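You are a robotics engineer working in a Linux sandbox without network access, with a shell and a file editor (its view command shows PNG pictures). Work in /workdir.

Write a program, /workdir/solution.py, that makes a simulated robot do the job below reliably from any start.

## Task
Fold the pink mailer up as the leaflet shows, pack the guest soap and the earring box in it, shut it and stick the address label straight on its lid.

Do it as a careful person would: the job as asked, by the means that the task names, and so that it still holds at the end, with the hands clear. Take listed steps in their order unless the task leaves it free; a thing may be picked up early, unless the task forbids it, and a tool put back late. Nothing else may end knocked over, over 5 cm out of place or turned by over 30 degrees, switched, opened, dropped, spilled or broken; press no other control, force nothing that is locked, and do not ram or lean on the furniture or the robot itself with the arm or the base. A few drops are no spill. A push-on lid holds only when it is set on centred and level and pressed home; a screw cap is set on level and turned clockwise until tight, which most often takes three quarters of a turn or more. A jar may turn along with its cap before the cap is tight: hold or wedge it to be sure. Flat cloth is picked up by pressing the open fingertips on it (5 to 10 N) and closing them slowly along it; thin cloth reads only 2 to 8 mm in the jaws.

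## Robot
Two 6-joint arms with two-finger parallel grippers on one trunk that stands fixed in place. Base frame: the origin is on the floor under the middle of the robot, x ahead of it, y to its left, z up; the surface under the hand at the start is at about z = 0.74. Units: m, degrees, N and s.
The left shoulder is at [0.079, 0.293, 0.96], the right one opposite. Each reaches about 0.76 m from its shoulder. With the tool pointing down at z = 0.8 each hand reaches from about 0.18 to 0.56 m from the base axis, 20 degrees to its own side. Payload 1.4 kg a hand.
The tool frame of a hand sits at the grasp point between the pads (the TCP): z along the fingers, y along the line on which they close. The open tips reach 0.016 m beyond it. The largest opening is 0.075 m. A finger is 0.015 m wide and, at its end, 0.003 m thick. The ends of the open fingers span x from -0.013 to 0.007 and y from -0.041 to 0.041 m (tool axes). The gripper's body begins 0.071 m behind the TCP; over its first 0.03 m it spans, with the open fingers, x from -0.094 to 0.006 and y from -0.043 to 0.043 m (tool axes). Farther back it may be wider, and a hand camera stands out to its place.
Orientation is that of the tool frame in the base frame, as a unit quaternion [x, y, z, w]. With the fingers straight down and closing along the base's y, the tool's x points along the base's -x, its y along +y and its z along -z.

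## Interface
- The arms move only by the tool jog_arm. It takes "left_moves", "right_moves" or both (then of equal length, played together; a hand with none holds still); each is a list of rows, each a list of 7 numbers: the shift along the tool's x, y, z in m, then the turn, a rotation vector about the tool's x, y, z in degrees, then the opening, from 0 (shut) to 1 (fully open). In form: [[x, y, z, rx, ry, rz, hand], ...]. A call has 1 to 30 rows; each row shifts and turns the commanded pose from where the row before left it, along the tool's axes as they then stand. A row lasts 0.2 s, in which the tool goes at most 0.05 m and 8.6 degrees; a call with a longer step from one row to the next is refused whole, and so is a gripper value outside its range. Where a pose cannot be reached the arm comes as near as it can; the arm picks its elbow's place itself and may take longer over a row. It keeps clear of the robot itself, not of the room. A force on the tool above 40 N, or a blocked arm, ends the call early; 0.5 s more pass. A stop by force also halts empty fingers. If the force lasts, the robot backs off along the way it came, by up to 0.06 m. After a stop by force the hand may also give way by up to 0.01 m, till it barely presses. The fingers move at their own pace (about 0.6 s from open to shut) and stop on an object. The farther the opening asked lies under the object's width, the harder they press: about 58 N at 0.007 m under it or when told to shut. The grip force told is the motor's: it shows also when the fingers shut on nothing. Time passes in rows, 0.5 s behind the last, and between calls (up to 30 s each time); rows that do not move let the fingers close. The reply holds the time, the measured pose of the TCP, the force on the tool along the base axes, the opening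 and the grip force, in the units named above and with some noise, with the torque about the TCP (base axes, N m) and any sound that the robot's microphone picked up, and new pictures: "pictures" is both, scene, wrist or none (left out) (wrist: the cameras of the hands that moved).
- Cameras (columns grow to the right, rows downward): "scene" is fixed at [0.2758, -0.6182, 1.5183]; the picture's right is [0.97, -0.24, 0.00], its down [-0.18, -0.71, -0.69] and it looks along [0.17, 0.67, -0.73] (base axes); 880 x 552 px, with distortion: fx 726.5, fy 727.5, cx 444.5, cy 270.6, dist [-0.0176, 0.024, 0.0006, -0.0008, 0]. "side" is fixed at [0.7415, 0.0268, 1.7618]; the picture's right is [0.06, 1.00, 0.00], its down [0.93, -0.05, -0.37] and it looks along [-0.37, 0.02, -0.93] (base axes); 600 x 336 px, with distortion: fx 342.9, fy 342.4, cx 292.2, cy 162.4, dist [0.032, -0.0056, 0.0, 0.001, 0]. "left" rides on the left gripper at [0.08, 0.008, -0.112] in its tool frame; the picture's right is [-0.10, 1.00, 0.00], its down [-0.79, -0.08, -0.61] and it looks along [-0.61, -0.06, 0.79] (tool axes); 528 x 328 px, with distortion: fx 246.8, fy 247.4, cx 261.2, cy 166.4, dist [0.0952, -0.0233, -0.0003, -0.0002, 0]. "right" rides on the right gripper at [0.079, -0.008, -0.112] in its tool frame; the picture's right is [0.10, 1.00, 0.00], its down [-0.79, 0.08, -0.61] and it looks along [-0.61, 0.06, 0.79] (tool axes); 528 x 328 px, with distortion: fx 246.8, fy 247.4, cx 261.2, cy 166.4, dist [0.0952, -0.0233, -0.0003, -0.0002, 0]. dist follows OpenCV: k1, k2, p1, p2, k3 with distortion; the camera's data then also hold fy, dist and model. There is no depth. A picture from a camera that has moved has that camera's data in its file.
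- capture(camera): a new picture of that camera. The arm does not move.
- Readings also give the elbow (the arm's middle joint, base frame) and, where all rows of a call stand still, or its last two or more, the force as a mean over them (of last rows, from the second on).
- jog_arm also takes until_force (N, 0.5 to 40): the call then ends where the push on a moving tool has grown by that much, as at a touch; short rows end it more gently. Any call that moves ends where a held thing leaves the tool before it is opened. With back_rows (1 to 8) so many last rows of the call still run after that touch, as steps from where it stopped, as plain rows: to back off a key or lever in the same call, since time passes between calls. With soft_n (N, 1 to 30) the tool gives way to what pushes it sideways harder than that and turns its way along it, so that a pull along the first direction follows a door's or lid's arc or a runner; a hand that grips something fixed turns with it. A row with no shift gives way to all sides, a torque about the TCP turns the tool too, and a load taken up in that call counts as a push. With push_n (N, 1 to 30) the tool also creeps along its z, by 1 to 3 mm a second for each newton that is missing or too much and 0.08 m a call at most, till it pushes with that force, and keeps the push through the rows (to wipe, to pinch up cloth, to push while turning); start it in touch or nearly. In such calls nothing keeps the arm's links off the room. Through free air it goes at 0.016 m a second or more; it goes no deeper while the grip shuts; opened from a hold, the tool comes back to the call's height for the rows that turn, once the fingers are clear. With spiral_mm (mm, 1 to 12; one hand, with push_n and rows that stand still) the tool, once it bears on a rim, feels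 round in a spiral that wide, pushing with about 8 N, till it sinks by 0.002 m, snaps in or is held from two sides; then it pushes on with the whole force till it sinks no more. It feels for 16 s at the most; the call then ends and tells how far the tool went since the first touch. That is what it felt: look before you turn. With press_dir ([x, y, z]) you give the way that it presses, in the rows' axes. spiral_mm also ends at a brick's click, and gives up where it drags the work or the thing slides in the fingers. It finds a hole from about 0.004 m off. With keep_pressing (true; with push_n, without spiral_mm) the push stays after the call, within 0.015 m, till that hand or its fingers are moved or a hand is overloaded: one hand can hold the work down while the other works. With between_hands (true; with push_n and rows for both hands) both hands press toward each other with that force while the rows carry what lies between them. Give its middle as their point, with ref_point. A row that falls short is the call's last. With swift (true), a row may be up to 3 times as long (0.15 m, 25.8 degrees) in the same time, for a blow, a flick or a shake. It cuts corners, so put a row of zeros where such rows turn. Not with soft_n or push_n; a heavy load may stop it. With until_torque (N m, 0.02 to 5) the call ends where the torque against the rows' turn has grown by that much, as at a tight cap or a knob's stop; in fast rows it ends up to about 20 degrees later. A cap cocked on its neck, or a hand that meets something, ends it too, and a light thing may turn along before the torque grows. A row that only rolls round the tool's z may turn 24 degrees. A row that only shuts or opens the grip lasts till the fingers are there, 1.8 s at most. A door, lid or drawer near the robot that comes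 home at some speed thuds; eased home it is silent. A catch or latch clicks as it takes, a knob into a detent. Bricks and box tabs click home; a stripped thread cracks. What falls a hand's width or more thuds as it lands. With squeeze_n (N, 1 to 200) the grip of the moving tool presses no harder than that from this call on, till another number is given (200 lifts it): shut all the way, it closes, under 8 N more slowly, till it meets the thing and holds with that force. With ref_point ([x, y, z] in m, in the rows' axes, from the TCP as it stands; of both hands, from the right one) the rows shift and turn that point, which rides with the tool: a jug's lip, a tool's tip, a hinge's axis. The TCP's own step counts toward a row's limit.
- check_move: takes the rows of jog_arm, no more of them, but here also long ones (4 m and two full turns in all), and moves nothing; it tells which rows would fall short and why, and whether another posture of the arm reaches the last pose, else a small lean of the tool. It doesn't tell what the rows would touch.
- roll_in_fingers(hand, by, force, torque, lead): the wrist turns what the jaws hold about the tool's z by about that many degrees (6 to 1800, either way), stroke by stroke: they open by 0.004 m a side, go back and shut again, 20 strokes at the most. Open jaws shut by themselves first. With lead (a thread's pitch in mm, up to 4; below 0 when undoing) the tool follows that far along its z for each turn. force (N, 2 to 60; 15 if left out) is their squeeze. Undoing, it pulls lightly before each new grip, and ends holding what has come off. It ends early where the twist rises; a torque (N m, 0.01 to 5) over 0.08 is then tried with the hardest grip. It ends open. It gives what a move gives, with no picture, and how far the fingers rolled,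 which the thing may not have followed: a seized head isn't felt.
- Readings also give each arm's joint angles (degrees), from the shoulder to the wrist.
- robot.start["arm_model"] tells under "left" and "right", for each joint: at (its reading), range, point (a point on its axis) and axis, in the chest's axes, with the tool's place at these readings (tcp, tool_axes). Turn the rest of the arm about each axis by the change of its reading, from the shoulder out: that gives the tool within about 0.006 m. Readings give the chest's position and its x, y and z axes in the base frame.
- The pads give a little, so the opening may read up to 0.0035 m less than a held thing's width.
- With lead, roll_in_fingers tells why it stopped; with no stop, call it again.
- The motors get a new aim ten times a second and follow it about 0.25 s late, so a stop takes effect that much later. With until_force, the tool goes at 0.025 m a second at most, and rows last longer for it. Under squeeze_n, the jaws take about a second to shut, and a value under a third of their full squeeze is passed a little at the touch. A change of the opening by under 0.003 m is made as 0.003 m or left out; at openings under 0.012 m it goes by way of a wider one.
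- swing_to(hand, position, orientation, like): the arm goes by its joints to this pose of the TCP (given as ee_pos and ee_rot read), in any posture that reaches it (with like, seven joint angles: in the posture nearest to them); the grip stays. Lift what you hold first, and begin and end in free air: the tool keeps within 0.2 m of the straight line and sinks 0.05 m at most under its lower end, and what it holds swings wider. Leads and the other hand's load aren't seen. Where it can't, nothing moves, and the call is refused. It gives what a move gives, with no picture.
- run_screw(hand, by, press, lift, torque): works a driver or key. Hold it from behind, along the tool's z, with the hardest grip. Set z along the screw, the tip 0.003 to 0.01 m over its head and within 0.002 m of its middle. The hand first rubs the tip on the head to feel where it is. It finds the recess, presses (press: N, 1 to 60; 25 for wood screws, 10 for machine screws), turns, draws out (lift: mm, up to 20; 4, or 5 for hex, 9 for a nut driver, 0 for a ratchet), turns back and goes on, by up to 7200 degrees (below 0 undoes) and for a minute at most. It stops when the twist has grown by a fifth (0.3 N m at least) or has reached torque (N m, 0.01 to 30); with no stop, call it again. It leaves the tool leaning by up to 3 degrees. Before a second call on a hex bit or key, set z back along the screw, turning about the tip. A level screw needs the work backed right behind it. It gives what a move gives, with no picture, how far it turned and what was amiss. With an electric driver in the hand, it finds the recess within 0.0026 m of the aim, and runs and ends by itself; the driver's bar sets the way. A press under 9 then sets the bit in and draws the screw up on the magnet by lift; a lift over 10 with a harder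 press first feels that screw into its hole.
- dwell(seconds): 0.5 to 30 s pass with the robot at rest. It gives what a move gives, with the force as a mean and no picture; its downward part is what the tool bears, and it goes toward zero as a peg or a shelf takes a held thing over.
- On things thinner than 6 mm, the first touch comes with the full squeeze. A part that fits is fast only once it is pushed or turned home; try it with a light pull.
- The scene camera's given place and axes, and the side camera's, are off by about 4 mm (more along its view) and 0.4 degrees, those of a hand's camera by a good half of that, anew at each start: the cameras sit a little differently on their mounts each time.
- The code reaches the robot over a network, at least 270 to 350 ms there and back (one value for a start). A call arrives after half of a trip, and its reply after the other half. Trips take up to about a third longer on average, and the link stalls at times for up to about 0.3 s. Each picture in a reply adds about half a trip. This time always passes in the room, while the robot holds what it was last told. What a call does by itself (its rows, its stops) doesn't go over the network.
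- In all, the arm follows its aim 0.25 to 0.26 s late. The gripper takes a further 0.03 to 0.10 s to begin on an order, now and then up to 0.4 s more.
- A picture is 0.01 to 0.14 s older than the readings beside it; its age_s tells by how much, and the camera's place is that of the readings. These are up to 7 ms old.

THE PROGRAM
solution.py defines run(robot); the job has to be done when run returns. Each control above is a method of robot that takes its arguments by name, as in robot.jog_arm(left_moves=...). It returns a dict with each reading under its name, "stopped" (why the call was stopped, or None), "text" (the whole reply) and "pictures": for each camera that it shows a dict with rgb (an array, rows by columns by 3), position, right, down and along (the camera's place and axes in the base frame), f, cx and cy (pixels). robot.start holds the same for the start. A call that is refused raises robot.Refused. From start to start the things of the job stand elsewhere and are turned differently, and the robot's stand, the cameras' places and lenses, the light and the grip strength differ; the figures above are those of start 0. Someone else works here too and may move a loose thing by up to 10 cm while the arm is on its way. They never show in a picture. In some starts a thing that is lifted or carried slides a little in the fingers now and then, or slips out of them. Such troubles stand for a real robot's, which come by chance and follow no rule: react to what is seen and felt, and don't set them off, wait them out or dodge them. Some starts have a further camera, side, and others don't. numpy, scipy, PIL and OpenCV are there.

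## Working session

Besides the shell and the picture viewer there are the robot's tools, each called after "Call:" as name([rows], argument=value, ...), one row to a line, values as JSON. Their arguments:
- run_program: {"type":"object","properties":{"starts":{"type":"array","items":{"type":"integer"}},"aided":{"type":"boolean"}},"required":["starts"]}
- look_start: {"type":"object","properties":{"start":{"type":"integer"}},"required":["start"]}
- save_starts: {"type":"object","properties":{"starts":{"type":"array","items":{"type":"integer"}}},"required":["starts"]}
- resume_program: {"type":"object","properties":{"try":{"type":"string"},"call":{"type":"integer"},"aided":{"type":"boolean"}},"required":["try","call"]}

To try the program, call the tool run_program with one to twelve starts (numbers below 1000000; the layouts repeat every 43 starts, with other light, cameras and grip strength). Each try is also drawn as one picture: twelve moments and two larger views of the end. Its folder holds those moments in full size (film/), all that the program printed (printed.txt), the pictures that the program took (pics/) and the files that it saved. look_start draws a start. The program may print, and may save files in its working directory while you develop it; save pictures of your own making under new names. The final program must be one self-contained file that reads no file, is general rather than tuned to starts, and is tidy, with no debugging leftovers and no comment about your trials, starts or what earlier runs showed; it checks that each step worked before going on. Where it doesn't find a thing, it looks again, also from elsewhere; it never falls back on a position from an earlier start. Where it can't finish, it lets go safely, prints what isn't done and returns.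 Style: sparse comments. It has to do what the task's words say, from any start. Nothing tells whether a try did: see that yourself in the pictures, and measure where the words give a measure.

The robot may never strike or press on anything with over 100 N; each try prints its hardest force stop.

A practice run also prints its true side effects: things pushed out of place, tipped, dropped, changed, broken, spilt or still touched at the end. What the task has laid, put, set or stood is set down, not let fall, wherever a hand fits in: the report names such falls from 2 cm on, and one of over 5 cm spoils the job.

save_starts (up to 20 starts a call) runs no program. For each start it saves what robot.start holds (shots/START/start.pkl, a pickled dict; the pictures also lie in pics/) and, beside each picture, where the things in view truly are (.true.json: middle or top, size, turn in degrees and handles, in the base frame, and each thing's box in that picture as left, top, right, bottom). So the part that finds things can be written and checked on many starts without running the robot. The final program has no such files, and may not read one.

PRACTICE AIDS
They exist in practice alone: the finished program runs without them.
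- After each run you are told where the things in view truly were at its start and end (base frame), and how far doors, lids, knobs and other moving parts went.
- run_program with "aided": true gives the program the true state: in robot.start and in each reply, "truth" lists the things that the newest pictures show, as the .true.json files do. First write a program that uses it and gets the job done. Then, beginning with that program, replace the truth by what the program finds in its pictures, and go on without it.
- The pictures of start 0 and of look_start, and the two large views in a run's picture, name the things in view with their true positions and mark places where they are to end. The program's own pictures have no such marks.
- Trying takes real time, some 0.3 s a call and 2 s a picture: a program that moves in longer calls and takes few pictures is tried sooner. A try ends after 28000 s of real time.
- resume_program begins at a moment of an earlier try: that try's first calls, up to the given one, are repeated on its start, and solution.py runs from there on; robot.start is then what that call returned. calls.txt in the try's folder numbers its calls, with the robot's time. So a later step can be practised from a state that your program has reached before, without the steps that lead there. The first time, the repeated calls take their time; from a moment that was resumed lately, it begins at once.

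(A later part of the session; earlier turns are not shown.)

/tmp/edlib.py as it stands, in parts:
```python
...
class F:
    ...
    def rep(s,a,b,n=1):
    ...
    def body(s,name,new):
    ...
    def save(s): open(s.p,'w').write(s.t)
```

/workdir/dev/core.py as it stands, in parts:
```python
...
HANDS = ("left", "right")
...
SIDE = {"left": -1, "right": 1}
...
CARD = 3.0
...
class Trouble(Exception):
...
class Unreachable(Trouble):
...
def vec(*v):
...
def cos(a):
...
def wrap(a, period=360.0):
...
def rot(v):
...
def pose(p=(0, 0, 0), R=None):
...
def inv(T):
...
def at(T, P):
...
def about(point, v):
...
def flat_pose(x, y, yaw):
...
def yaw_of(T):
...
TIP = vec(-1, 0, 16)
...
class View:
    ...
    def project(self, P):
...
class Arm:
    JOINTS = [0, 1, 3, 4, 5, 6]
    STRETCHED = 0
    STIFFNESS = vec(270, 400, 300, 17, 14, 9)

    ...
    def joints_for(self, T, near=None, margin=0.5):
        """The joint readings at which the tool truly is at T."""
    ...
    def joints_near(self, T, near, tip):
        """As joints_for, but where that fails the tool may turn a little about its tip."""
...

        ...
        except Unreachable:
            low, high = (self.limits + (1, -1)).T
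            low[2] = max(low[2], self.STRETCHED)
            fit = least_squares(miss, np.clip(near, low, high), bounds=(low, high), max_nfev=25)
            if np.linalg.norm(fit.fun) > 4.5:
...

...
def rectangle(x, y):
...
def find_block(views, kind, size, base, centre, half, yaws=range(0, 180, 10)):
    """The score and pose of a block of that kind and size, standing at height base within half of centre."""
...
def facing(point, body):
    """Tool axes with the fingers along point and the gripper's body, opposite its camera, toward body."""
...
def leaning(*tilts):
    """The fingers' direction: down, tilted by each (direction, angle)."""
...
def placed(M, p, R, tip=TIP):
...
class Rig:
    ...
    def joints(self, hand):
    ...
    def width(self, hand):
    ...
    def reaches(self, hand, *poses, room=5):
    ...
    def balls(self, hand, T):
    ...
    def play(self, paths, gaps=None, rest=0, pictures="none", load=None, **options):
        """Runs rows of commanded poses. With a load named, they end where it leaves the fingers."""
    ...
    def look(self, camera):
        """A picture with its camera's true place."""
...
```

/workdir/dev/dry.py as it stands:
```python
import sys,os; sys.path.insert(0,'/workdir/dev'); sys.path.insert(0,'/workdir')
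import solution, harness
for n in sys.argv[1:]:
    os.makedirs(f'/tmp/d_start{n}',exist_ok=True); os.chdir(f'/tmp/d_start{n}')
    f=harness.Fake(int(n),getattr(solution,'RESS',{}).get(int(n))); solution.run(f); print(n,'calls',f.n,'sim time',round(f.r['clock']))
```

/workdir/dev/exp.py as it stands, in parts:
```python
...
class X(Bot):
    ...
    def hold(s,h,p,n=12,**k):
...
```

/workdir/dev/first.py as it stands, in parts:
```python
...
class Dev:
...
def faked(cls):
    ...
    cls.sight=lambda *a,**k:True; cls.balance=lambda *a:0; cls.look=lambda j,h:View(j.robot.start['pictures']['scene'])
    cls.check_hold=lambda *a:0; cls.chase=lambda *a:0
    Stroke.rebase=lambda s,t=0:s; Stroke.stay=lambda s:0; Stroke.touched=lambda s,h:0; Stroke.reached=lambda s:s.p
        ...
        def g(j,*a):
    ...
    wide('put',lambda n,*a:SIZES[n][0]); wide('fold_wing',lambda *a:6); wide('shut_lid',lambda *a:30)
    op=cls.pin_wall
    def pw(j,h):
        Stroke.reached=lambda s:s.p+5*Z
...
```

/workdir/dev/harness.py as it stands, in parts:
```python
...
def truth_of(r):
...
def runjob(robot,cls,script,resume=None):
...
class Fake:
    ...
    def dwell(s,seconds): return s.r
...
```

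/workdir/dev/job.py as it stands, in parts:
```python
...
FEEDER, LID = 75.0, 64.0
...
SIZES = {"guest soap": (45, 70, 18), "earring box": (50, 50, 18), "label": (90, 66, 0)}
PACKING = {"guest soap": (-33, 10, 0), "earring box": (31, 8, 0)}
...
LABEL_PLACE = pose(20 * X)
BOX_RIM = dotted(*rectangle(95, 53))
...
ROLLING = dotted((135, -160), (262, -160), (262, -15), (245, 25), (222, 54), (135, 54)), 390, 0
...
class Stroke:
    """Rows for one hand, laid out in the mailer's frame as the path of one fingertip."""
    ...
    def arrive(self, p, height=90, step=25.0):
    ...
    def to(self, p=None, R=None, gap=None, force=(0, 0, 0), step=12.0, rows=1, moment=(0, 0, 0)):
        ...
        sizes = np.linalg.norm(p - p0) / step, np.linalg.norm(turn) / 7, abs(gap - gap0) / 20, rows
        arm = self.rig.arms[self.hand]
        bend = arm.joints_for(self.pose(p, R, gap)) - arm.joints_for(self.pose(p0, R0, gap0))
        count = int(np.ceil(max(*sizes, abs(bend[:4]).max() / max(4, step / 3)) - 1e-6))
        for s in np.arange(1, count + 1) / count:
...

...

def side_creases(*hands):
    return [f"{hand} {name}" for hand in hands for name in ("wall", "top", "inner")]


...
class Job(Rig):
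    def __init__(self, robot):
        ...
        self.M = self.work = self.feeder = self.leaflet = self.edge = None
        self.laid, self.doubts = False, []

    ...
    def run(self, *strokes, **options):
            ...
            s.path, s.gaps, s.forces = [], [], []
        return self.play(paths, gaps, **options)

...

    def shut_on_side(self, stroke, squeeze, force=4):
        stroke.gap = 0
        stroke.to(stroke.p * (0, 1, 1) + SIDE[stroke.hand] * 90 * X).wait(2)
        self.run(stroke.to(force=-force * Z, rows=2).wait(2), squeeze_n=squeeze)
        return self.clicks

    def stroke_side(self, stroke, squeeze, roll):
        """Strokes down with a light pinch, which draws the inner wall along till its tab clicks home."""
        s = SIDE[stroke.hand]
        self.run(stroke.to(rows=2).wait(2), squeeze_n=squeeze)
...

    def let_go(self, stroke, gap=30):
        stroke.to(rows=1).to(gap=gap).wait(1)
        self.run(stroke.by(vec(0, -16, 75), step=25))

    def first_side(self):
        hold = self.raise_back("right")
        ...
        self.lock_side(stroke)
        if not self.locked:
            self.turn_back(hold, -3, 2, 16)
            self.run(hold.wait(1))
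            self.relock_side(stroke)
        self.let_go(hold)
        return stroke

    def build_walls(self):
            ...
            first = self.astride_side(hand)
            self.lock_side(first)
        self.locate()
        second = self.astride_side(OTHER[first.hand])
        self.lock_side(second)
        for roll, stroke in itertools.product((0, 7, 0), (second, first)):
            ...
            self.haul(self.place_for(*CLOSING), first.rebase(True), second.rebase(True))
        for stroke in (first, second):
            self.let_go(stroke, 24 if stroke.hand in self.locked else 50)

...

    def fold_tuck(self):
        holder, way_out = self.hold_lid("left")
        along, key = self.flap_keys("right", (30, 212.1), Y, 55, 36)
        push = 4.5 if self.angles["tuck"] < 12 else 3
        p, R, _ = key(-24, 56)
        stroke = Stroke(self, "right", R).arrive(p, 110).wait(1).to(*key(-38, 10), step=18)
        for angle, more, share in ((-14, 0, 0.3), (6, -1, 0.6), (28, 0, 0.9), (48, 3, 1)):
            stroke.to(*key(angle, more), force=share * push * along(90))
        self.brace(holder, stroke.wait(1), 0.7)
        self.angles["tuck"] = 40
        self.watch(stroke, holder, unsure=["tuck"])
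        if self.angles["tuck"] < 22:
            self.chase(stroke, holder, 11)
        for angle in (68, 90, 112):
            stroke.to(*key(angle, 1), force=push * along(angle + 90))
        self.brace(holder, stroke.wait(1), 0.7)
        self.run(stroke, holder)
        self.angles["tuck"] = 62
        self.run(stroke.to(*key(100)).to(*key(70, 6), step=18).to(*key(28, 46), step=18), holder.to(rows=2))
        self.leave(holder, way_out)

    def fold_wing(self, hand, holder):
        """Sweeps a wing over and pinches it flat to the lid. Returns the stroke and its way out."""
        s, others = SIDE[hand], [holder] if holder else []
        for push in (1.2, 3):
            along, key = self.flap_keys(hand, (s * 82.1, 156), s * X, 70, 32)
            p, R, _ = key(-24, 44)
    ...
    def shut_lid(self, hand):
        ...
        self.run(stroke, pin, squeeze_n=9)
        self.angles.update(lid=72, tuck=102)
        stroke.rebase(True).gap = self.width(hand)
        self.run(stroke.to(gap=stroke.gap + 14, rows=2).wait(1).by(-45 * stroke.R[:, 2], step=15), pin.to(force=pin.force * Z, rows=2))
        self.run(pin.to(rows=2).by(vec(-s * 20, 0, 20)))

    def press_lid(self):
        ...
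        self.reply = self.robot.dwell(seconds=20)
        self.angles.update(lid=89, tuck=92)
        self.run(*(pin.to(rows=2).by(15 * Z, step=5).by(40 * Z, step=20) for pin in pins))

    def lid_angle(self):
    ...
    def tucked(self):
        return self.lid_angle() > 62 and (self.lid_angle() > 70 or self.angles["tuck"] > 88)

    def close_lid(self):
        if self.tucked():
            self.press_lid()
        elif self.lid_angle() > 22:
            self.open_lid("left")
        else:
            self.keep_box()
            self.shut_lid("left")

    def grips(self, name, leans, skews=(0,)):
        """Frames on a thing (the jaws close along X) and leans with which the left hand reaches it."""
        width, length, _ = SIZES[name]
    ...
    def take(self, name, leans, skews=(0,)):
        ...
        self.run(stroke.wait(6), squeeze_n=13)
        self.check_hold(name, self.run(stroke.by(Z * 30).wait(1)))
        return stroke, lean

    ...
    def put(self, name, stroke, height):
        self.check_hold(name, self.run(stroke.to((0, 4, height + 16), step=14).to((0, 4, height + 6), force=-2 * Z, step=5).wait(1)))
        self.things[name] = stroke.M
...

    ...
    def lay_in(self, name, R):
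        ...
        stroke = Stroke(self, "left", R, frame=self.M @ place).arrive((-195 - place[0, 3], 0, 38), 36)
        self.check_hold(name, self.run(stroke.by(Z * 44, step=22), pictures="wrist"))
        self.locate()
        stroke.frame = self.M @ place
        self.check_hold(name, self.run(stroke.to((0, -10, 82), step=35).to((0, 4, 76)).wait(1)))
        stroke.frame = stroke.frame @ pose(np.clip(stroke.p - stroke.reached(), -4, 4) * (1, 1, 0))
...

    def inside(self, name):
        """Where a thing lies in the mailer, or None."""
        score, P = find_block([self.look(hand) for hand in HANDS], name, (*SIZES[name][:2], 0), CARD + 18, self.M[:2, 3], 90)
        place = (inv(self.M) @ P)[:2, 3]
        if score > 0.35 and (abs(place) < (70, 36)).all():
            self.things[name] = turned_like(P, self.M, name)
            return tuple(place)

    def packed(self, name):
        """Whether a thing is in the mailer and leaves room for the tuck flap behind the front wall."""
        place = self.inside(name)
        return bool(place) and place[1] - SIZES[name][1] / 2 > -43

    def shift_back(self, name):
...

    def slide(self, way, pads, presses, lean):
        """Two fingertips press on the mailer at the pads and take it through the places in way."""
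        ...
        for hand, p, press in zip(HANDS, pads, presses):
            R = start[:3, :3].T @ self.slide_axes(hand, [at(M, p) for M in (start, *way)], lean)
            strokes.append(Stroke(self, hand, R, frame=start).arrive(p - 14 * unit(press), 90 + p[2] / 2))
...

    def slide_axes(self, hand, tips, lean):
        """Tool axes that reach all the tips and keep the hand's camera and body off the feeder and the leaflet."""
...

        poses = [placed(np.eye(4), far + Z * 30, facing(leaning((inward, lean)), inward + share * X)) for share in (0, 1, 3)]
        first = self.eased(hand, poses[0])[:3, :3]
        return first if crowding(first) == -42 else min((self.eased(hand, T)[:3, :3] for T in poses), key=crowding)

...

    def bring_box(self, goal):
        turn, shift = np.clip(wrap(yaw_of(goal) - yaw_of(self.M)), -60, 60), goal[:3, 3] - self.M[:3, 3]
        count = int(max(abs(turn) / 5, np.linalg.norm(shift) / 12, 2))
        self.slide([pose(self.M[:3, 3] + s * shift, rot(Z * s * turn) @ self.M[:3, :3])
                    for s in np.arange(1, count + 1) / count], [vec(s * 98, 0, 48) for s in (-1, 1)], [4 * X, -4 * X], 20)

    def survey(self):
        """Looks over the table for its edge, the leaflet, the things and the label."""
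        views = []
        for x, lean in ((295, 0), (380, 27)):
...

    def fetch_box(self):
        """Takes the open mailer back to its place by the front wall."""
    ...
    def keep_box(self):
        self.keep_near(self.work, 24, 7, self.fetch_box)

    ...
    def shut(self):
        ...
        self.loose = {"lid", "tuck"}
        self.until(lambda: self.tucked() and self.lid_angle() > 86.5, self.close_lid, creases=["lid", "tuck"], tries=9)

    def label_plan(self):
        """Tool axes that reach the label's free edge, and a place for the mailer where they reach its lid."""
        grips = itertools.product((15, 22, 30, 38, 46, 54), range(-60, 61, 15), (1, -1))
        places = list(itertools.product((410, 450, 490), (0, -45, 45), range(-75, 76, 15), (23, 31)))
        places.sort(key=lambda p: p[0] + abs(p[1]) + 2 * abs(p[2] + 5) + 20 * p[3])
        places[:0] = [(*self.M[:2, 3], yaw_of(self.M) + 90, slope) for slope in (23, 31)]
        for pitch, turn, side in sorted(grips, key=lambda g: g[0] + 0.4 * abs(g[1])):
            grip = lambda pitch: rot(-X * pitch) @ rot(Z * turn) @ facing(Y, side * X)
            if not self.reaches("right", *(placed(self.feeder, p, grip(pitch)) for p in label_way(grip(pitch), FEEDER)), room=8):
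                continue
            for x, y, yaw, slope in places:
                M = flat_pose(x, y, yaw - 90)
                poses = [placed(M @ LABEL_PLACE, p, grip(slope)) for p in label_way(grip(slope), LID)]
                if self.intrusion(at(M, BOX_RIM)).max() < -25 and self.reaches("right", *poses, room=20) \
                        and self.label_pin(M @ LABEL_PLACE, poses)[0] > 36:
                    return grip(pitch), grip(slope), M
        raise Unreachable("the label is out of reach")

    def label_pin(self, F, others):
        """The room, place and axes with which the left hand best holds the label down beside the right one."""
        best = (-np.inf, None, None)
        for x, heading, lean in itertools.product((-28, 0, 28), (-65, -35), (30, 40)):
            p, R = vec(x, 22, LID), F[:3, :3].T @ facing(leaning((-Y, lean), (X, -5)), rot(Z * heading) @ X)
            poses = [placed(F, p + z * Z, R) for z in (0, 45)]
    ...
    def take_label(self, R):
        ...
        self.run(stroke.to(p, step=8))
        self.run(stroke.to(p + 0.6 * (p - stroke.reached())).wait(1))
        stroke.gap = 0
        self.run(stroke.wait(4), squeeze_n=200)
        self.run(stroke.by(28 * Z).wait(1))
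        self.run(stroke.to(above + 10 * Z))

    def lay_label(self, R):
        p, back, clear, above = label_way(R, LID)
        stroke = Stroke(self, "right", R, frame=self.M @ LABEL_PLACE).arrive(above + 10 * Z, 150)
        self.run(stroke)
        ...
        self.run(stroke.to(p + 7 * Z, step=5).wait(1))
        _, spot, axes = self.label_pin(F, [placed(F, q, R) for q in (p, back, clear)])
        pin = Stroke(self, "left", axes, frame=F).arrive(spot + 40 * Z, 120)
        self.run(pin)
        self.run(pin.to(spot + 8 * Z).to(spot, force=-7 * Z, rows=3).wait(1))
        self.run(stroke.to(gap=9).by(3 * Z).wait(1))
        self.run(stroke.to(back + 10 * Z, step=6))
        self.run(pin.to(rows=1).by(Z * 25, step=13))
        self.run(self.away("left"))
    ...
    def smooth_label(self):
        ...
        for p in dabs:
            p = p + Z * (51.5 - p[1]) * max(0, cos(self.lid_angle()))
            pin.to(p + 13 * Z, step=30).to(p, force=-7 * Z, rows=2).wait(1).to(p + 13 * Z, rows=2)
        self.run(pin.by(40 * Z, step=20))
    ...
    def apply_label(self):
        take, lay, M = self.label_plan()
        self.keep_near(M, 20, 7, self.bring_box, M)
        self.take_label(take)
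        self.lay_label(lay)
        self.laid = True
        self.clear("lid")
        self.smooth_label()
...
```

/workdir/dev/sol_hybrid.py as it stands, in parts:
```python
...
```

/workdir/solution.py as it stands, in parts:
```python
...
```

```bash
cd /workdir && cat > /tmp/e21b.py <<'EOF'
import sys; sys.path.insert(0,'/tmp')
from edlib import F
c=F('core.py')
c.rep("    STRETCHED = 0\n","")
c.rep('''            low, high = (self.limits + (1, -1)).T
            low[2] = max(low[2], self.STRETCHED)
''','''            low, high = self.limits[:, 0] + (1, 1, 20, 1, 1, 1), self.limits[:, 1] - 1
''')
c.save()
j=F('job.py')
j.rep('''        arm = self.rig.arms[self.hand]
        bend = arm.joints_for(self.pose(p, R, gap)) - arm.joints_for(self.pose(p0, R0, gap0))
''','''        arm, near = self.rig.arms[self.hand], self.rig.joints(self.hand)
        bend = arm.joints_near(self.pose(p, R, gap), near, TIP) - arm.joints_near(self.pose(p0, R0, gap0), near, TIP)
''')
j.rep("        return self.play(paths, gaps, **options)","        self.play(paths, gaps, **options)")
j.rep("self.laid, self.doubts = False, []","self.pressed = self.peeled = self.laid = False\n        self.doubts = []")
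# latch
j.body('shut_on_side','''
    def shut_on_side(self, stroke, squeeze, force=4):
        stroke.gap = 0
        stroke.to(stroke.p * (0, 1, 1) + SIDE[stroke.hand] * 90 * X).wait(2)
        self.run(stroke.to(force=-force * Z, rows=2).wait(2), squeeze_n=squeeze)
        if self.width(stroke.hand) > 12 and not self.clicks:
            self.run(stroke.to(force=3 * Z, rows=2).wait(3).to(force=-force * Z, rows=2).wait(1), squeeze_n=200)
        return self.clicks
''')
j.body('let_go','''
    def let_go(self, stroke, gap=30):
        stroke.to(rows=1).to(gap=gap).wait(1).by(vec(0, -16, 75), step=25)
        self.run(stroke.by(vec(SIDE[stroke.hand] * 30, -10, 45), step=25) if gap > 50 else stroke)
''')
j.rep('''        if not self.locked:
            self.turn_back(hold, -3, 2, 16)
            self.run(hold.wait(1))
            self.relock_side(stroke)
''','''        for turn, roll in ((0, 0), (2, 7), (-5, 0), (4, 0)):
            if not self.locked:
                self.turn_back(hold, turn, 2, 16)
                self.run(hold.wait(1))
                self.relock_side(stroke, roll)
''')
j.rep('''            self.lock_side(first)
        self.locate()
        second''','''            self.lock_side(first)
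            self.haul(self.place_for(*ROLLING), first.rebase(True))
        self.locate()
        second''')
j.rep('''        for stroke in (first, second):
            self.let_go(stroke, 24 if stroke.hand in self.locked else 50)''','''        for stroke in sorted((first, second), key=lambda stroke: stroke.hand in self.locked):
            self.let_go(stroke, 24 if stroke.hand in self.locked else 70)''')
# tuck
j.body('fold_tuck','''
    def fold_tuck(self):
        holder, way_out = self.hold_lid("left")
        along, key = self.flap_keys("right", (30, 212.1), Y, 55, 36)
        p, R, _ = key(-24, 56)
        stroke = Stroke(self, "right", R).arrive(p, 110).wait(1).to(*key(-38, 10), step=18)
        for angle, more, push in ((-14, 0, 1.4), (6, -1, 2.7), (28, 0, 4), (48, 3, 4.5)):
            stroke.to(*key(angle, more), force=push * along(90))
        self.brace(holder, stroke.wait(1), 0.7)
        self.angles["tuck"] = 40
        self.watch(stroke, holder, unsure=["tuck"])
        if self.angles["tuck"] < 16:
            self.chase(stroke, holder, 11)
        for push in (3, 5.5, 8):
            stroke.to(*key(60, 8), force=push * along(100)).to(*key(88, 8), force=push * along(125))
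            self.brace(holder, stroke.wait(1), 0.7)
            self.angles["tuck"] = 85
            self.watch(stroke, holder, unsure=["tuck"])
            if self.angles["tuck"] > 62:
                break
        self.brace(holder, stroke.to(*key(112, 1), force=4.5 * along(202)).wait(1), 0.7)
        self.run(stroke, holder)
        self.angles["tuck"] = 62
        self.run(stroke.to(*key(100)).to(*key(70, 6), step=18).to(*key(28, 46), step=18), holder.to(rows=2))
        self.leave(holder, way_out)
''')
# shut
j.rep('''        self.angles.update(lid=72, tuck=102)
        stroke.rebase(True).gap = self.width(hand)
        self.run(stroke.to(gap=stroke.gap + 14, rows=2).wait(1).by(-45 * stroke.R[:, 2], step=15), pin.to(force=pin.force * Z, rows=2))
        self.run(pin.to(rows=2).by(vec(-s * 20, 0, 20)))
''','''        # The finger on the lid keeps it down while the other one lets the flap go.
        stroke.finger, stroke.gap = np.sign(R[:, 1] @ Y), self.width(hand) + 2
        stroke.rebase(True).by(-4 * Z, R=R, force=-2 * Z, rows=5)
        stroke.to((-s * 30, -6, LID + 14), gap=62, force=-3 * Z, step=6).to((-s * 30, -6, LID + 2), force=-6 * Z, step=6)
        self.run(stroke.wait(1), pin.to(force=pin.force * Z, rows=2), squeeze_n=200)
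        self.reply = self.robot.dwell(seconds=8)
        self.angles.update(lid=74, tuck=100)
        self.run(stroke.to(rows=2).by(36 * Z, step=6).by(vec(s * 40, -22, 75), step=22))
        self.run(pin.to(rows=2).by(vec(-s * 20, 0, 20)))
''')
j.rep("        self.angles.update(lid=89, tuck=92)\n","        self.angles.update(lid=89, tuck=92)\n        self.pressed = True\n")
j.rep('''        return self.lid_angle() > 62 and (self.lid_angle() > 70 or self.angles["tuck"] > 88)''','''        return self.lid_angle() > (56 if self.angles["tuck"] > 88 else 70)''')
j.body('close_lid','''
    def close_lid(self):
        self.pressed = False
        if self.tucked():
            self.press_lid()
        elif self.lid_angle() > 22:
            self.open_lid("left")
        else:
            self.keep_box()
            self.shut_lid("left")
''')
j.rep('''        self.until(lambda: self.tucked() and self.lid_angle() > 86.5, self.close_lid, creases=["lid", "tuck"], tries=9)''',
'''        self.until(lambda: self.pressed and self.lid_angle() > 83, self.close_lid, creases=["lid", "tuck"], tries=9)
        self.loose = {"lid"}''')
# carrying
j.rep('''        self.check_hold(name, self.run(stroke.by(Z * 30).wait(1)))''','''        self.bear(name, stroke.by(Z * 30).wait(1))''')
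j.body('check_hold','''
    def bear(self, name, stroke, **options):
        self.run(stroke, load=name, **options)
        if not self.holds(name):
            raise Trouble(f"the {name} is not in the fingers")
''')
j.rep('''self.check_hold(name, self.run(stroke.to((0, 4, height + 16), step=14).to((0, 4, height + 6), force=-2 * Z, step=5).wait(1)))''','''self.bear(name, stroke.to((0, 4, height + 16), step=14).to((0, 4, height + 6), force=-2 * Z, step=5).wait(1))''')
j.rep('''self.check_hold(name, self.run(stroke.by(Z * 44, step=22), pictures="wrist"))''','''self.bear(name, stroke.by(Z * 44, step=22), pictures="wrist")''')
j.rep('''self.check_hold(name, self.run(stroke.to((0, -10, 82), step=35).to((0, 4, 76)).wait(1)))''','''self.bear(name, stroke.to((0, -10, 82), step=35).to((0, 4, 76)).wait(1))''')
j.body('inside','''
    def inside(self, name):
        """Where a thing lies in the mailer, or None."""
        views = [self.look(hand) for hand in HANDS]
        for view in views:
            opening = view.project(at(self.M, [(x, y, LID) for x, y in rectangle(82, 48)]))
            view.shown = view.shown * cv2.fillConvexPoly(np.zeros(view.shown.shape, np.uint8), opening.astype(np.int32), 1)
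        score, P = find_block(views, name, SIZES[name], CARD, self.M[:2, 3], 90)
        place = (inv(self.M) @ P)[:2, 3]
        if score > 0.35 and (abs(place) < (70, 36)).all():
            self.things[name] = turned_like(P, self.M, name)
            return tuple(place)
''')
# box moves
j.rep("def slide(self, way, pads, presses, lean):","def slide(self, way, pads, presses, lean, tilt=0):")
j.rep("[at(M, p) for M in (start, *way)], lean)","[at(M, p) for M in (start, *way)], lean, tilt)")
j.rep("def slide_axes(self, hand, tips, lean):","def slide_axes(self, hand, tips, lean, tilt):")
j.rep("facing(leaning((inward, lean)), inward + share * X)) for share in (0, 1, 3)]","facing(leaning((inward, lean), (X, tilt)), inward + share * X)) for share in (0, 1, 3)]")
j.rep('''        return first if crowding(first) == -42 else''','''        return first if crowding(first) == -42 or tilt else''')
j.body('bring_box','''
    def bring_box(self, goal):
        """Slides the folded mailer between two fingertips, which keep to the front while its lid stands."""
        turn, shift = np.clip(wrap(yaw_of(goal) - yaw_of(self.M)), -60, 60), goal[:3, 3] - self.M[:3, 3]
        count = int(max(abs(turn) / 5, np.linalg.norm(shift) / 12, 2))
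        way = [pose(self.M[:3, 3] + s * shift, rot(Z * s * turn) @ self.M[:3, :3]) for s in np.arange(1, count + 1) / count]
        front = 0 if self.tucked() else 15
        self.slide(way, [vec(s * 98, -front, 48) for s in (-1, 1)], [4 * X, -4 * X], 20, front)
''')
j.body('fetch_box','')
j.rep("self.keep_near(self.work, 24, 7, self.fetch_box)","self.keep_near(self.work, 28, 9, self.bring_box, self.work)")
# label
j.rep('''def side_creases(*hands):''','''def peeling(R, p, roll):
    """The fingertips' place and axes after they have rolled the label's pinched corner up."""
    side = np.sign(p[0])
    T = about(vec(15 * side, 0, FEEDER), -side * roll * Y)
    return at(T, p), T[:3, :3] @ R


def side_creases(*hands):''')
j.body('label_plan','''
    def label_plan(self):
        """Tool axes that reach the label's free edge, and a place for the mailer where they reach its lid."""
        grips = itertools.product((15, 22, 30, 38, 46, 54), range(-60, 61, 15), (1, -1))
        places = list(itertools.product((410, 450, 490), (0, -45, 45, 90), range(-75, 76, 15), (23, 31)))
        places.sort(key=lambda p: p[0] + abs(p[1]) + 2 * abs(p[2] + 5) + 20 * p[3])
        places[:0] = [(*self.M[:2, 3], yaw_of(self.M) + 90, slope) for slope in (23, 31)]
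        for pitch, turn, side in sorted(grips, key=lambda g: g[0] + 0.4 * abs(g[1])):
            grip = lambda pitch: rot(-X * pitch) @ rot(Z * turn) @ facing(Y, side * X)
            way = label_way(grip(pitch), FEEDER)
            taking = [placed(self.feeder, p, grip(pitch)) for p in way] + [placed(self.feeder, *peeling(grip(pitch), way[0], 14))]
            if not self.reaches("right", *taking, room=8):
                continue
            centres, radii = map(np.concatenate, zip(*(self.balls("right", T) for T in taking)))
            for x, y, yaw, slope in places:
                M = flat_pose(x, y, yaw - 90)
                beside = np.linalg.norm(np.maximum(abs(at(inv(M), centres)) - (96, 55, LID), 0), axis=1) - radii
                poses = [placed(M @ LABEL_PLACE, p, grip(slope)) for p in label_way(grip(slope), LID)]
                if self.intrusion(at(M, BOX_RIM)).max() < -25 and beside.min() > 14 and self.reaches("right", *poses, room=20) \\
                        and self.label_pin(M @ LABEL_PLACE, poses)[0] > 36:
                    return grip(pitch), grip(slope), M
        raise Unreachable("the label is out of reach")
''')
j.rep('''        for x, heading, lean in itertools.product((-28, 0, 28), (-65, -35), (30, 40)):
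            p, R = vec(x, 22, LID), F[:3, :3].T @ facing(leaning((-Y, lean), (X, -5)), rot(Z * heading) @ X)''','''        for ahead, x, heading, lean in itertools.product((-5, 14), (-28, 0, 28), (-65, -35), (30, 40)):
            p, R = vec(x, 22, LID), F[:3, :3].T @ facing(leaning((-Y, lean), (X, ahead)), rot(Z * heading) @ X)''')
j.rep('''        self.run(stroke.to(p + 0.6 * (p - stroke.reached())).wait(1))
        stroke.gap = 0
        self.run(stroke.wait(4), squeeze_n=200)
        self.run(stroke.by(28 * Z).wait(1))
        self.run(stroke.to(above + 10 * Z))
''','''        p = p + 0.6 * (p - stroke.reached())
        for higher, roll in ((0, 24), (5, 24), (7, 0), (2, 32)):
            self.run(stroke.to(p + higher * Z, R).wait(1))
            stroke.gap = 0
            self.run(stroke.wait(4), squeeze_n=200)
            self.run(stroke.to(*peeling(R, stroke.p, roll), rows=5).wait(2))
            self.run(stroke.to(force=3 * Z, rows=2).wait(1).to(force=9 * Z, rows=2).wait(2))
            if stroke.reached()[2] > stroke.p[2] + 9:
                self.peeled = True
                return self.run(stroke.by(18 * Z).to(above + 10 * Z, R))
            stroke.to(rows=2).to(gap=24).wait(2)
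        self.run(stroke.to(p, R).to(before))
        raise Trouble("the label does not come off the feeder")
''')
j.rep('''        p, back, clear, above = label_way(R, LID)
''','''        p, back, clear, above = np.array(label_way(R, LID)) + 5 * Y
''')
j.rep('''        _, spot, axes = self.label_pin(F, [placed(F, q, R) for q in (p, back, clear)])
''','''        room, spot, axes = self.label_pin(F, [placed(F, q, R) for q in (p, back, clear)])
        if room < 15:
            raise Unreachable("the left hand has no room to hold the label down")
''')
j.rep('''        self.run(stroke.to(gap=9).by(3 * Z).wait(1))
''','''        self.run(stroke.to(gap=9).by(3 * Z).wait(1))
        self.peeled, self.laid = False, True
''')
j.rep('''            p = p + Z * (51.5 - p[1]) * max(0, cos(self.lid_angle()))
''','')
j.rep('''        self.keep_near(M, 20, 7, self.bring_box, M)
        self.take_label(take)
        self.lay_label(lay)
        self.laid = True
''','''        if not self.peeled:
            self.keep_near(M, 20, 7, self.bring_box, M)
            self.take_label(take)
        self.lay_label(lay)
''')
j.save()
f=F('first.py')
f.rep("cls.check_hold=lambda *a:0;","cls.holds=lambda *a:1;")
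f.rep("    op=cls.pin_wall\n","""    ot=cls.take_label
    def tl(j,R):
        Stroke.reached=lambda s:s.p+12*Z*(s.force[2]>8)
        try: return ot(j,R)
        finally: Stroke.reached=lambda s:s.p
    cls.take_label=tl
    op=cls.pin_wall
""")
f.save()
EOF
python3 /tmp/e21b.py && cp dev/sol_hybrid.py solution.py && export OMP_NUM_THREADS=1 && time python3 dev/dry.py 20 && cat /tmp/all.sh /tmp/rep.py && grep -E "##|TROUBLE" /tmp/d_start20/log.txt
```

```text
20 calls 182 sim time 563
cd /workdir; export OMP_NUM_THREADS=1
for n in "$@"; do python3 dev/dry.py $n > /tmp/dry_$n.txt 2>&1; done
import re,sys
for n in range(43):
    L=open(f'/tmp/d_start{n}/log.txt').read().split('\n'); o=open(f'/tmp/dry_{n}.txt').read().split('\n'); tag={l.split()[0]:l.split()[2] for l in L if re.match(r'\d+ \d+s \S',l)}
    out=[]; seen={}
    for l in o:
        m=re.match(r"call (\d+) clearance \((-?\d+), '(\w+)', '(\w+)'",l)
        if m: k=tag.get(m.group(1),'?').split(':')[0]; seen[k]=min(seen.get(k,(99,)),(int(m.group(2)),m.group(3)[:9]+m.group(4)[:4]))
        elif l.startswith('SHORT'): seen['SHORT '+tag.get(l.split()[1],'?')]=(0,'')
        elif 'Error' in l: out.append(l[:100])
    out+=[f'{k}{v[0]}{v[1]}' for k,v in seen.items()]+sorted(set(l[8:130] for l in L if l.startswith('TROUBLE')))
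    if out or not any('labelled' in l for l in L): print(n,o[-2].split()[-1],*out)
## prepare 21s [432.8  50.1] -86 282.0 [780. -42.]
## arrange 52s [402.  10.] -90 [402.  10.]
## make_creases 206s [402.  10.] -90
## make_walls 300s [400.  10.] -95
## fill 378s [400.  10.] -95
## shut 478s [400.  10.] -95
## labelled 563s [490.   0.] -90
real	0m12.890s
user	0m12.571s
sys	0m0.192s
```

```bash
cd /workdir && export OMP_NUM_THREADS=1 && cat dev/boot.py && cat > /tmp/ins.py <<'EOF'
import sys,pickle,glob; sys.path.insert(0,'/workdir/dev')
from first import *
for d in sorted(glob.glob('/workdir/runs/05[67]_*')):
    try: L=pickle.load(open(d+'/log.pkl','rb')); S=pickle.load(open(d+'/states.pkl','rb'))
    except Exception: continue
    out=[]; prev=''; O={}
    for e in L:
        t,A,o=truth_of(e); O.update(o)
        if e['tag'].startswith('retreat') and prev.startswith(('lay_in','shift_back','let_go','take','put','bear')) and len(e['pictures'])>=2 and e['n'] in S:
            j=Job.__new__(Job); j.__dict__.update(pickle.loads(S[e['n']])); j.reply=dict(e)
            for name in PACKING:
                if name not in O: continue
                P=j.bias@flat_pose(*(1000*np.array(O[name]['centre'][:2])),0); true=(inv(j.M)@P)[:2,3]
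                import job; sc=[]; old=job.find_block
                def f(*a): r=old(*a); sc.append(r[0]); return r
                job.find_block=f; r=j.inside(name); job.find_block=old
                isin=(abs(true)<(70,36)).all()
                if isin or r: out.append(f"{name[-3:]} {sc[0]:.2f} {np.round(np.array(r)-true).astype(int) if r else None}{'' if isin else ' FALSE'}")
                else: out.append(f'({sc[0]:.2f})')
        prev=e['tag']
    print(d[-12:],' | '.join(out))
EOF
(python3 /tmp/ins.py 2>&1 | cut -c1-220) & (timeout 500 python3 /tmp/b3.py "mu=0.8,n=6" 2>&1 | cut -c1-200 | tail -8); wait
```

```text
import sys; sys.path.insert(0,'/workdir/dev')
from evload import *
def boot(run):
    L=pickle.load(open(f'/workdir/runs/{run}/log.pkl','rb')); old=next(load(run))['j']
    class R: start=L[0]
    j=Job(R); j.arms=old.arms; j.angles={n:0 for n in PANELS}; j.M=old.M; j.bias=old.bias; j.balance('scene',j.M)
    j.reply=[e for e in L if e['tag'].startswith('calibrate')][0]
    for h in HANDS: j.balance(h,j.M)
    return j,L
def true_thing(j,t,n): return j.bias@flat_pose(1000*t['centre'][0],1000*t['centre'][1],t['yaw']+90*(n=='guest soap'))
057_start170 (0.13) | (0.13) | oap 0.72 [-10  -2] | (0.14)
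057_start171 (0.13) | (0.13) | oap 0.74 [-3 -1] | (0.13) | oap 0.70 [-2  0] | box 0.81 [0 1]
057_start172 (0.13) | (0.14) | oap 0.74 [-6  2] | (0.12) | oap 0.64 [-1  0] | box 0.82 [-1  1]
057_start176 (0.12) | (0.13)
057_start177 (0.13) | (0.14) | oap 0.67 [-2 -3] | (0.13) | oap 0.67 [ 1 -3] | box 0.78 [ 5 -2]
057_start178 (0.13) | (0.14) | oap 0.73 [-7 -2] | (0.13) | oap 0.69 [-3 -2] | box 0.82 [ 0 -3]
057_start179 (0.12) | (0.12) | oap 0.68 [-5 -3] | (0.13) | oap 0.64 [ 1 -3] | box 0.78 [ 3 -1]
057_start182 (0.12) | (0.13) | oap 0.73 [-10   1] | (0.12) | oap 0.62 [-12   3] | box 0.73 [0 0]
OK | 0/56 0/55 0/54 13/111 37/109 70/114 87/92 88/92 88/92 87/92 M[-2.  3.] -1 {}
OK | 0/56 0/55 0/54 13/111 37/109 70/114 87/92 88/92 88/92 87/92 M[-2.  3.] -1 {'mu': 0.55}
OK | 0/56 0/55 0/54 13/111 37/109 70/114 87/92 88/92 88/92 87/92 M[-2.  3.] -1 {'mu': 0.9}
OK | 0/56 0/55 0/54 14/113 40/110 76/114 88/91 89/90 89/90 89/90 M[-1.  5.] -1 {'dy': 6}
OK | 0/56 0/55 0/54 12/109 35/107 65/114 87/93 87/92 87/92 87/92 M[-3.  2.] -0 {'dy': -6}
OK | 0/56 0/55 0/54 10/109 35/108 68/114 84/95 85/94 85/94 85/94 M[1. 2.] -1 {'dz': 4}
{'mu': 0.8} 6 / 6
```

```bash
cd /workdir && export OMP_NUM_THREADS=1 && (sh /tmp/all.sh $(seq 0 2 42) & sh /tmp/all.sh $(seq 1 2 41); wait); python3 /tmp/rep.py | cut -c1-260; for n in $(seq 0 42); do grep labelled /tmp/d_start$n/log.txt | cut -c18-50 | tr '\n' ' '; done
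```

```text
5 526 fold_back_ear23bodyfing
6 526 watch22rightcamFEED
9 593 watch15rightbodyFEED slide22rightcamFEED
12 543 slide17rightcamFEED watch18rightcamFEED
13 522 watch20rightcamFEED slide18rightcamFEED
17 564 slide11rightcamFEED watch19rightcamFEED roll_side23rightfingFEED
19 563 watch20rightcamFEED slide20rightcamFEED
23 556 slide19rightcamFEED watch19rightcamFEED lay_label18rightbodyFEED
24 582 watch19rightcamFEED
26 579 watch23rightcamFEED
27 560 watch22fingerj4
29 578 roll_side18rightfingFEED fold_wing23rightcamFEED leave22rightcamFEED
30 557 slide14rightcamFEED watch14rightcamFEED
31 569 watch22fingerj4
35 565 watch18rightcamFEED slide18rightcamFEED
36 574 slide23rightcamFEED watch22fingerj4
40 582 slide21rightcamFEED watch21rightcamFEED
[490.   0.] -90 [450.   0.] -75 [490.   0.] -90 [490.   0.] -75 [450.  45.] -90 [450.  90.] -90 [410.   0.] -45 [450.  45.] -90 [450.   0.] -60 [490.   0.] -90 [490.   0.] -90 [490.   0.] -90 [410.   0.] -60 [450.  45.] -90 [490.   0.] -90 [410.   0.] -45 [490.   0.] -45 [450.   0.] -90 [450.   0.] -75 [490.   0.] -90 [490.   0.] -90 [490.   0.] -90 [450.  45.] -90 [410.   0.] -45 [450.   0.] -60 [450.  45.] -90 [490.   0.] -90 [450.  45.] -90 [490.   0.] -45 [410.   0.] -60 [410.   0.] -45 [450.   0.] -90 [420.  10.] -95 [490.   0.] -90 [450.   0.] -60 [410.   0.] -45 [450.   0.] -90 [400.  10.] -95 [450.   0.] -75 [410.   0.] -45 [410.   0.] -45 [410.   0.] -60 [450.  45.] -90 
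```

```bash
cd /workdir && cat > dev/sol_hybrid.py <<'EOF'
import sys; sys.path.insert(0,'/workdir/dev')
from first import *
class J(Dev,Job): FORCE=('shut','label'); HELP=False
def run(robot): runjob(robot,J,script)
EOF
cp dev/sol_hybrid.py solution.py
```

```text
(no output)
```

Call:
run_program(starts=[183,184,185,186,187,188,189,190,191,192,193,194], aided=true)

```text
start 183: the program ran to its end; ended at 858 s after 261 calls; force stops 1, the hardest at 40 N; side effects: none; picture: runs/059_start183/film.png
truly, at the start (base frame, m): pink mailer middle [0.503, 0.05, 0.741], turned -139.0 degrees; guest soap middle [0.452, 0.371, 0.749], turned -133.0 degrees; pink mailer inside top [0.505, 0.047, 0.743], turned -139.0 degrees; earring box middle [0.503, 0.276, 0.749], turned -112.0 degrees; address label middle [0.579, -0.393, 0.815], turned -94.0 degrees; pink mailer front wall middle [0.449, 0.113, 0.741], turned to 0.0 degrees (shut 90.0, open 0.0); pink mailer right inner wall middle [0.358, -0.074, 0.741], turned to -0.0 degrees (shut 90.0, open 0.0); pink mailer left front ear middle [0.536, 0.185, 0.741], turned to -0.0 degrees (shut 90.0, open 0.0); pink mailer right front ear middle [0.365, 0.038, 0.741], turned to -0.0 degrees (shut 90.0, open 0.0); pink mailer right wall top middle [0.383, -0.052, 0.741], turned to -0.0 degrees (shut 90.0, open 0.0); pink mailer right outer wall middle [0.408, -0.03, 0.741], turned to -0.0 degrees (shut 90.0, open 0.0); pink mailer left outer wall middle [0.597, 0.131, 0.741], turned to -0.0 degrees (shut 90.0, open 0.0); pink mailer right back ear middle [0.47, -0.084, 0.741], turned to 0.0 degrees (shut 90.0, open 0.0); pink mailer left wall top middle [0.622, 0.153, 0.741], turned to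 -0.0 degrees (shut 90.0, open 0.0); pink mailer left inner wall middle [0.647, 0.175, 0.741], turned to -0.0 degrees (shut 90.0, open 0.0); pink mailer back wall middle [0.556, -0.012, 0.741], turned to -0.0 degrees (shut 90.0, open 0.0)
truly, at the end (base frame, m): pink mailer middle [0.488, -0.002, 0.741], turned -94.0 degrees; guest soap middle [0.485, 0.035, 0.752], turned 178.0 degrees; pink mailer inside top [0.492, -0.002, 0.743], turned -94.0 degrees; earring box middle [0.483, -0.027, 0.752], turned -95.0 degrees; address label middle [0.488, -0.017, 0.802], turned -94.0 degrees; pink mailer right wall top middle [0.481, -0.092, 0.802], turned to 93.1 degrees (shut 90.0, open 0.0); pink mailer left wall top middle [0.495, 0.088, 0.803], turned to 83.6 degrees (shut 90.0, open 0.0); pink mailer right front ear middle [0.452, -0.089, 0.771], turned to 89.5 degrees (shut 90.0, open 0.0); pink mailer left front ear middle [0.466, 0.09, 0.771], turned to 89.4 degrees (shut 90.0, open 0.0); pink mailer right outer wall middle [0.481, -0.095, 0.772], turned to 89.6 degrees (shut 90.0, open 0.0); pink mailer right inner wall middle [0.482, -0.088, 0.772], turned to 86.3 degrees (shut 90.0, open 0.0); pink mailer right lid wing middle [0.484, -0.078, 0.778], turned to 103.0 degrees (shut 90.0, open 0.0); pink mailer left outer wall middle [0.495, 0.092, 0.772], turned to 89.6 degrees (shut 90.0, open 0.0); pink mailer left inner wall middle [0.495, 0.085, 0.774], turned to 95.7 degrees (shut 90.0, open 0.0); pink mailer left lid wing middle [0.496, 0.076, 0.778], turned to 101.5 degrees (shut 90.0, open 0.0); pink mailer right back ear middle [0.51, -0.094, 0.77], turned to 89.5 degrees (shut 90.0, open 0.0)
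truly, parts that move: pink mailer front wall turns from 90 (shut) to 0 (open) degrees: 0 at the start, 0 to 145.1 on the way, 89.3 at the end; pink mailer right inner wall turns from 90 (shut) to 0 (open) degrees: -0 at the start, -0 to 110.2 on the way, 86.3 at the end; pink mailer left front ear turns from 90 (shut) to 0 (open) degrees: -0 at the start, -24.2 to 172 on the way, 89.4 at the end; pink mailer right front ear turns from 90 (shut) to 0 (open) degrees: -0 at the start, -24.2 to 172 on the way, 89.5 at the end; pink mailer right wall top turns from 90 (shut) to 0 (open) degrees: -0 at the start, -0 to 98.9 on the way, 93.1 at the end; pink mailer right outer wall turns from 90 (shut) to 0 (open) degrees: -0 at the start, -0 to 90.5 on the way, 89.6 at the end; pink mailer left outer wall turns from 90 (shut) to 0 (open) degrees: -0 at the start, -0 to 90.4 on the way, 89.6 at the end; pink mailer right back ear turns from 90 (shut) to 0 (open) degrees: 0 at the start, 0 to 172 on the way, 89.5 at the end

start 184: the program ran to its end; ended at 160 s after 98 calls; force stops 10, the hardest at 50 N; side effects: none; picture: runs/059_start184/film.png
truly, at the start (base frame, m): pink mailer middle [0.398, -0.013, 0.741], turned -177.0 degrees; guest soap middle [0.582, 0.387, 0.749], turned 40.0 degrees; pink mailer inside top [0.398, -0.017, 0.743], turned -177.0 degrees; earring box middle [0.39, 0.296, 0.749], turned -166.0 degrees; address label middle [0.367, -0.392, 0.815], turned -88.0 degrees; pink mailer right back ear middle [0.289, -0.099, 0.741], turned to 0.0 degrees (shut 90.0, open 0.0); pink mailer right lid wing middle [0.302, -0.18, 0.741], turned to 0.0 degrees (shut 90.0, open 0.0); pink mailer back wall middle [0.402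, -0.095, 0.741], turned to -0.0 degrees (shut 90.0, open 0.0); pink mailer lid middle [0.406, -0.175, 0.741], turned to -0.0 degrees (shut 90.0, open 0.0); pink mailer right outer wall middle [0.274, -0.019, 0.741], turned to -0.0 degrees (shut 90.0, open 0.0); pink mailer right wall top middle [0.24, -0.021, 0.741], turned to -0.0 degrees (shut 90.0, open 0.0); pink mailer right front ear middle [0.282, 0.062, 0.741], turned to -0.0 degrees (shut 90.0, open 0.0); pink mailer right inner wall middle [0.207, -0.022, 0.741], turned to -0.0 degrees (shut 90.0, open 0.0); pink mailer tuck flap middle [0.41, -0.252, 0.741], turned to -0.0 degrees (shut 90.0, open 0.0); pink mailer front wall middle [0.394, 0.069, 0.741], turned to 0.0 degrees (shut 90.0, open 0.0); pink mailer left lid wing middle [0.51, -0.17, 0.741], turned to 0.0 degrees (shut 90.0, open 0.0)
truly, at the end (base frame, m): pink mailer middle [0.394, -0.004, 0.742], turned -167.0 degrees; guest soap middle [0.582, 0.387, 0.749], turned 40.0 degrees; pink mailer inside top [0.395, -0.008, 0.743], turned -167.0 degrees; earring box middle [0.39, 0.296, 0.749], turned -166.0 degrees; address label middle [0.367, -0.392, 0.815], turned -88.0 degrees; pink mailer right lid wing middle [0.329, -0.186, 0.742], turned to 0.1 degrees (shut 90.0, open 0.0); pink mailer lid middle [0.43, -0.163, 0.742], turned to -0.0 degrees (shut 90.0, open 0.0); pink mailer tuck flap middle [0.447, -0.237, 0.741], turned to 0.0 degrees (shut 90.0, open 0.0); pink mailer right back ear middle [0.302, -0.108, 0.742], turned to 0.0 degrees (shut 90.0, open 0.0); pink mailer back wall middle [0.413, -0.084, 0.742], turned to 0.0 degrees (shut 90.0, open 0.0); pink mailer front wall middle [0.376, 0.076, 0.742], turned to -0.0 degrees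 (shut 90.0, open 0.0); label feeder middle [0.417, -0.39, 0.777], turned -88.0 degrees; pink mailer left front ear middle [0.486, 0.099, 0.741], turned to -0.0 degrees (shut 90.0, open 0.0); pink mailer right front ear middle [0.267, 0.049, 0.742], turned to 0.2 degrees (shut 90.0, open 0.0); pink mailer left lid wing middle [0.532, -0.139, 0.742], turned to 0.0 degrees (shut 90.0, open 0.0); pink mailer right outer wall middle [0.273, -0.032, 0.742], turned to 0.0 degrees (shut 90.0, open 0.0)
truly, parts that move: pink mailer right back ear turns from 90 (shut) to 0 (open) degrees: 0 at the start, 0 to 0 on the way, 0 at the end; pink mailer right lid wing turns from 90 (shut) to 0 (open) degrees: 0 at the start, 0 to 0.1 on the way, 0.1 at the end; pink mailer back wall turns from 90 (shut) to 0 (open) degrees: -0 at the start, -0 to -0 on the way, 0 at the end; pink mailer lid turns from 90 (shut) to 0 (open) degrees: -0 at the start, -0 to -0 on the way, -0 at the end; pink mailer right outer wall turns from 90 (shut) to 0 (open) degrees: -0 at the start, -0 to -0 on the way, 0 at the end; pink mailer right wall top turns from 90 (shut) to 0 (open) degrees: -0 at the start, -0 to -0 on the way, -0 at the end; pink mailer right front ear turns from 90 (shut) to 0 (open) degrees: -0 at the start, -0 to 0.2 on the way, 0.2 at the end; pink mailer right inner wall turns from 90 (shut) to 0 (open) degrees: -0 at the start, -0 to -0 on the way, -0 at the end

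start 185: the program ran to its end; ended at 732 s after 239 calls; force stops 0; side effects: none; picture: runs/059_start185/film.png
truly, at the start (base frame, m): pink mailer middle [0.351, 0.052, 0.741], turned -112.0 degrees; guest soap middle [0.466, 0.409, 0.749], turned 110.0 degrees; pink mailer inside top [0.354, 0.051, 0.743], turned -112.0 degrees; earring box middle [0.607, 0.202, 0.749], turned 167.0 degrees; address label middle [0.523, -0.252, 0.815], turned -118.0 degrees; pink mailer left inner wall middle [0.421, 0.23, 0.741], turned to -0.0 degrees (shut 90.0, open 0.0); pink mailer left wall top middle [0.409, 0.199, 0.741], turned to -0.0 degrees (shut 90.0, open 0.0); pink mailer left front ear middle [0.317, 0.186, 0.741], turned to -0.0 degrees (shut 90.0, open 0.0); pink mailer left outer wall middle [0.396, 0.167, 0.741], turned to -0.0 degrees (shut 90.0, open 0.0); pink mailer right front ear middle [0.234, -0.023, 0.741], turned to -0.0 degrees (shut 90.0, open 0.0); pink mailer right outer wall middle [0.305, -0.063, 0.741], turned to -0.0 degrees (shut 90.0, open 0.0); pink mailer right wall top middle [0.292, -0.095, 0.741], turned to -0.0 degrees (shut 90.0, open 0.0); pink mailer right inner wall middle [0.28, -0.125, 0.741], turned to -0.0 degrees (shut 90.0, open 0.0); pink mailer front wall middle [0.275, 0.082, 0.741], turned to 0.0 degrees (shut 90.0, open 0.0); pink mailer left back ear middle [0.467, 0.127, 0.741], turned to 0.0 degrees (shut 90.0, open 0.0); pink mailer right back ear middle [0.384, -0.082, 0.741], turned to 0.0 degrees (shut 90.0, open 0.0)
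truly, at the end (base frame, m): pink mailer middle [0.438, 0.033, 0.741], turned -92.0 degrees; guest soap middle [0.443, 0.074, 0.752], turned 178.0 degrees; pink mailer inside top [0.442, 0.033, 0.743], turned -92.0 degrees; earring box middle [0.434, 0.012, 0.752], turned 177.0 degrees; address label middle [0.437, 0.016, 0.802], turned -91.0 degrees; pink mailer left wall top middle [0.441, 0.123, 0.803], turned to 82.2 degrees (shut 90.0, open 0.0); pink mailer right wall top middle [0.434, -0.057, 0.802], turned to 93.4 degrees (shut 90.0, open 0.0); pink mailer left front ear middle [0.412, 0.124, 0.771], turned to 89.5 degrees (shut 90.0, open 0.0); pink mailer right front ear middle [0.405, -0.056, 0.771], turned to 89.5 degrees (shut 90.0, open 0.0); pink mailer left outer wall middle [0.441, 0.126, 0.772], turned to 89.6 degrees (shut 90.0, open 0.0); pink mailer left inner wall middle [0.441, 0.119, 0.774], turned to 97.1 degrees (shut 90.0, open 0.0); pink mailer left lid wing middle [0.442, 0.111, 0.778], turned to 101.1 degrees (shut 90.0, open 0.0); pink mailer right outer wall middle [0.434, -0.06, 0.772], turned to 89.6 degrees (shut 90.0, open 0.0); pink mailer right inner wall middle [0.434, -0.053, 0.772], turned to 85.9 degrees (shut 90.0, open 0.0); pink mailer right lid wing middle [0.436, -0.044, 0.778], turned to 103.1 degrees (shut 90.0, open 0.0); pink mailer left back ear middle [0.469, 0.122, 0.77], turned to 89.5 degrees (shut 90.0, open 0.0)
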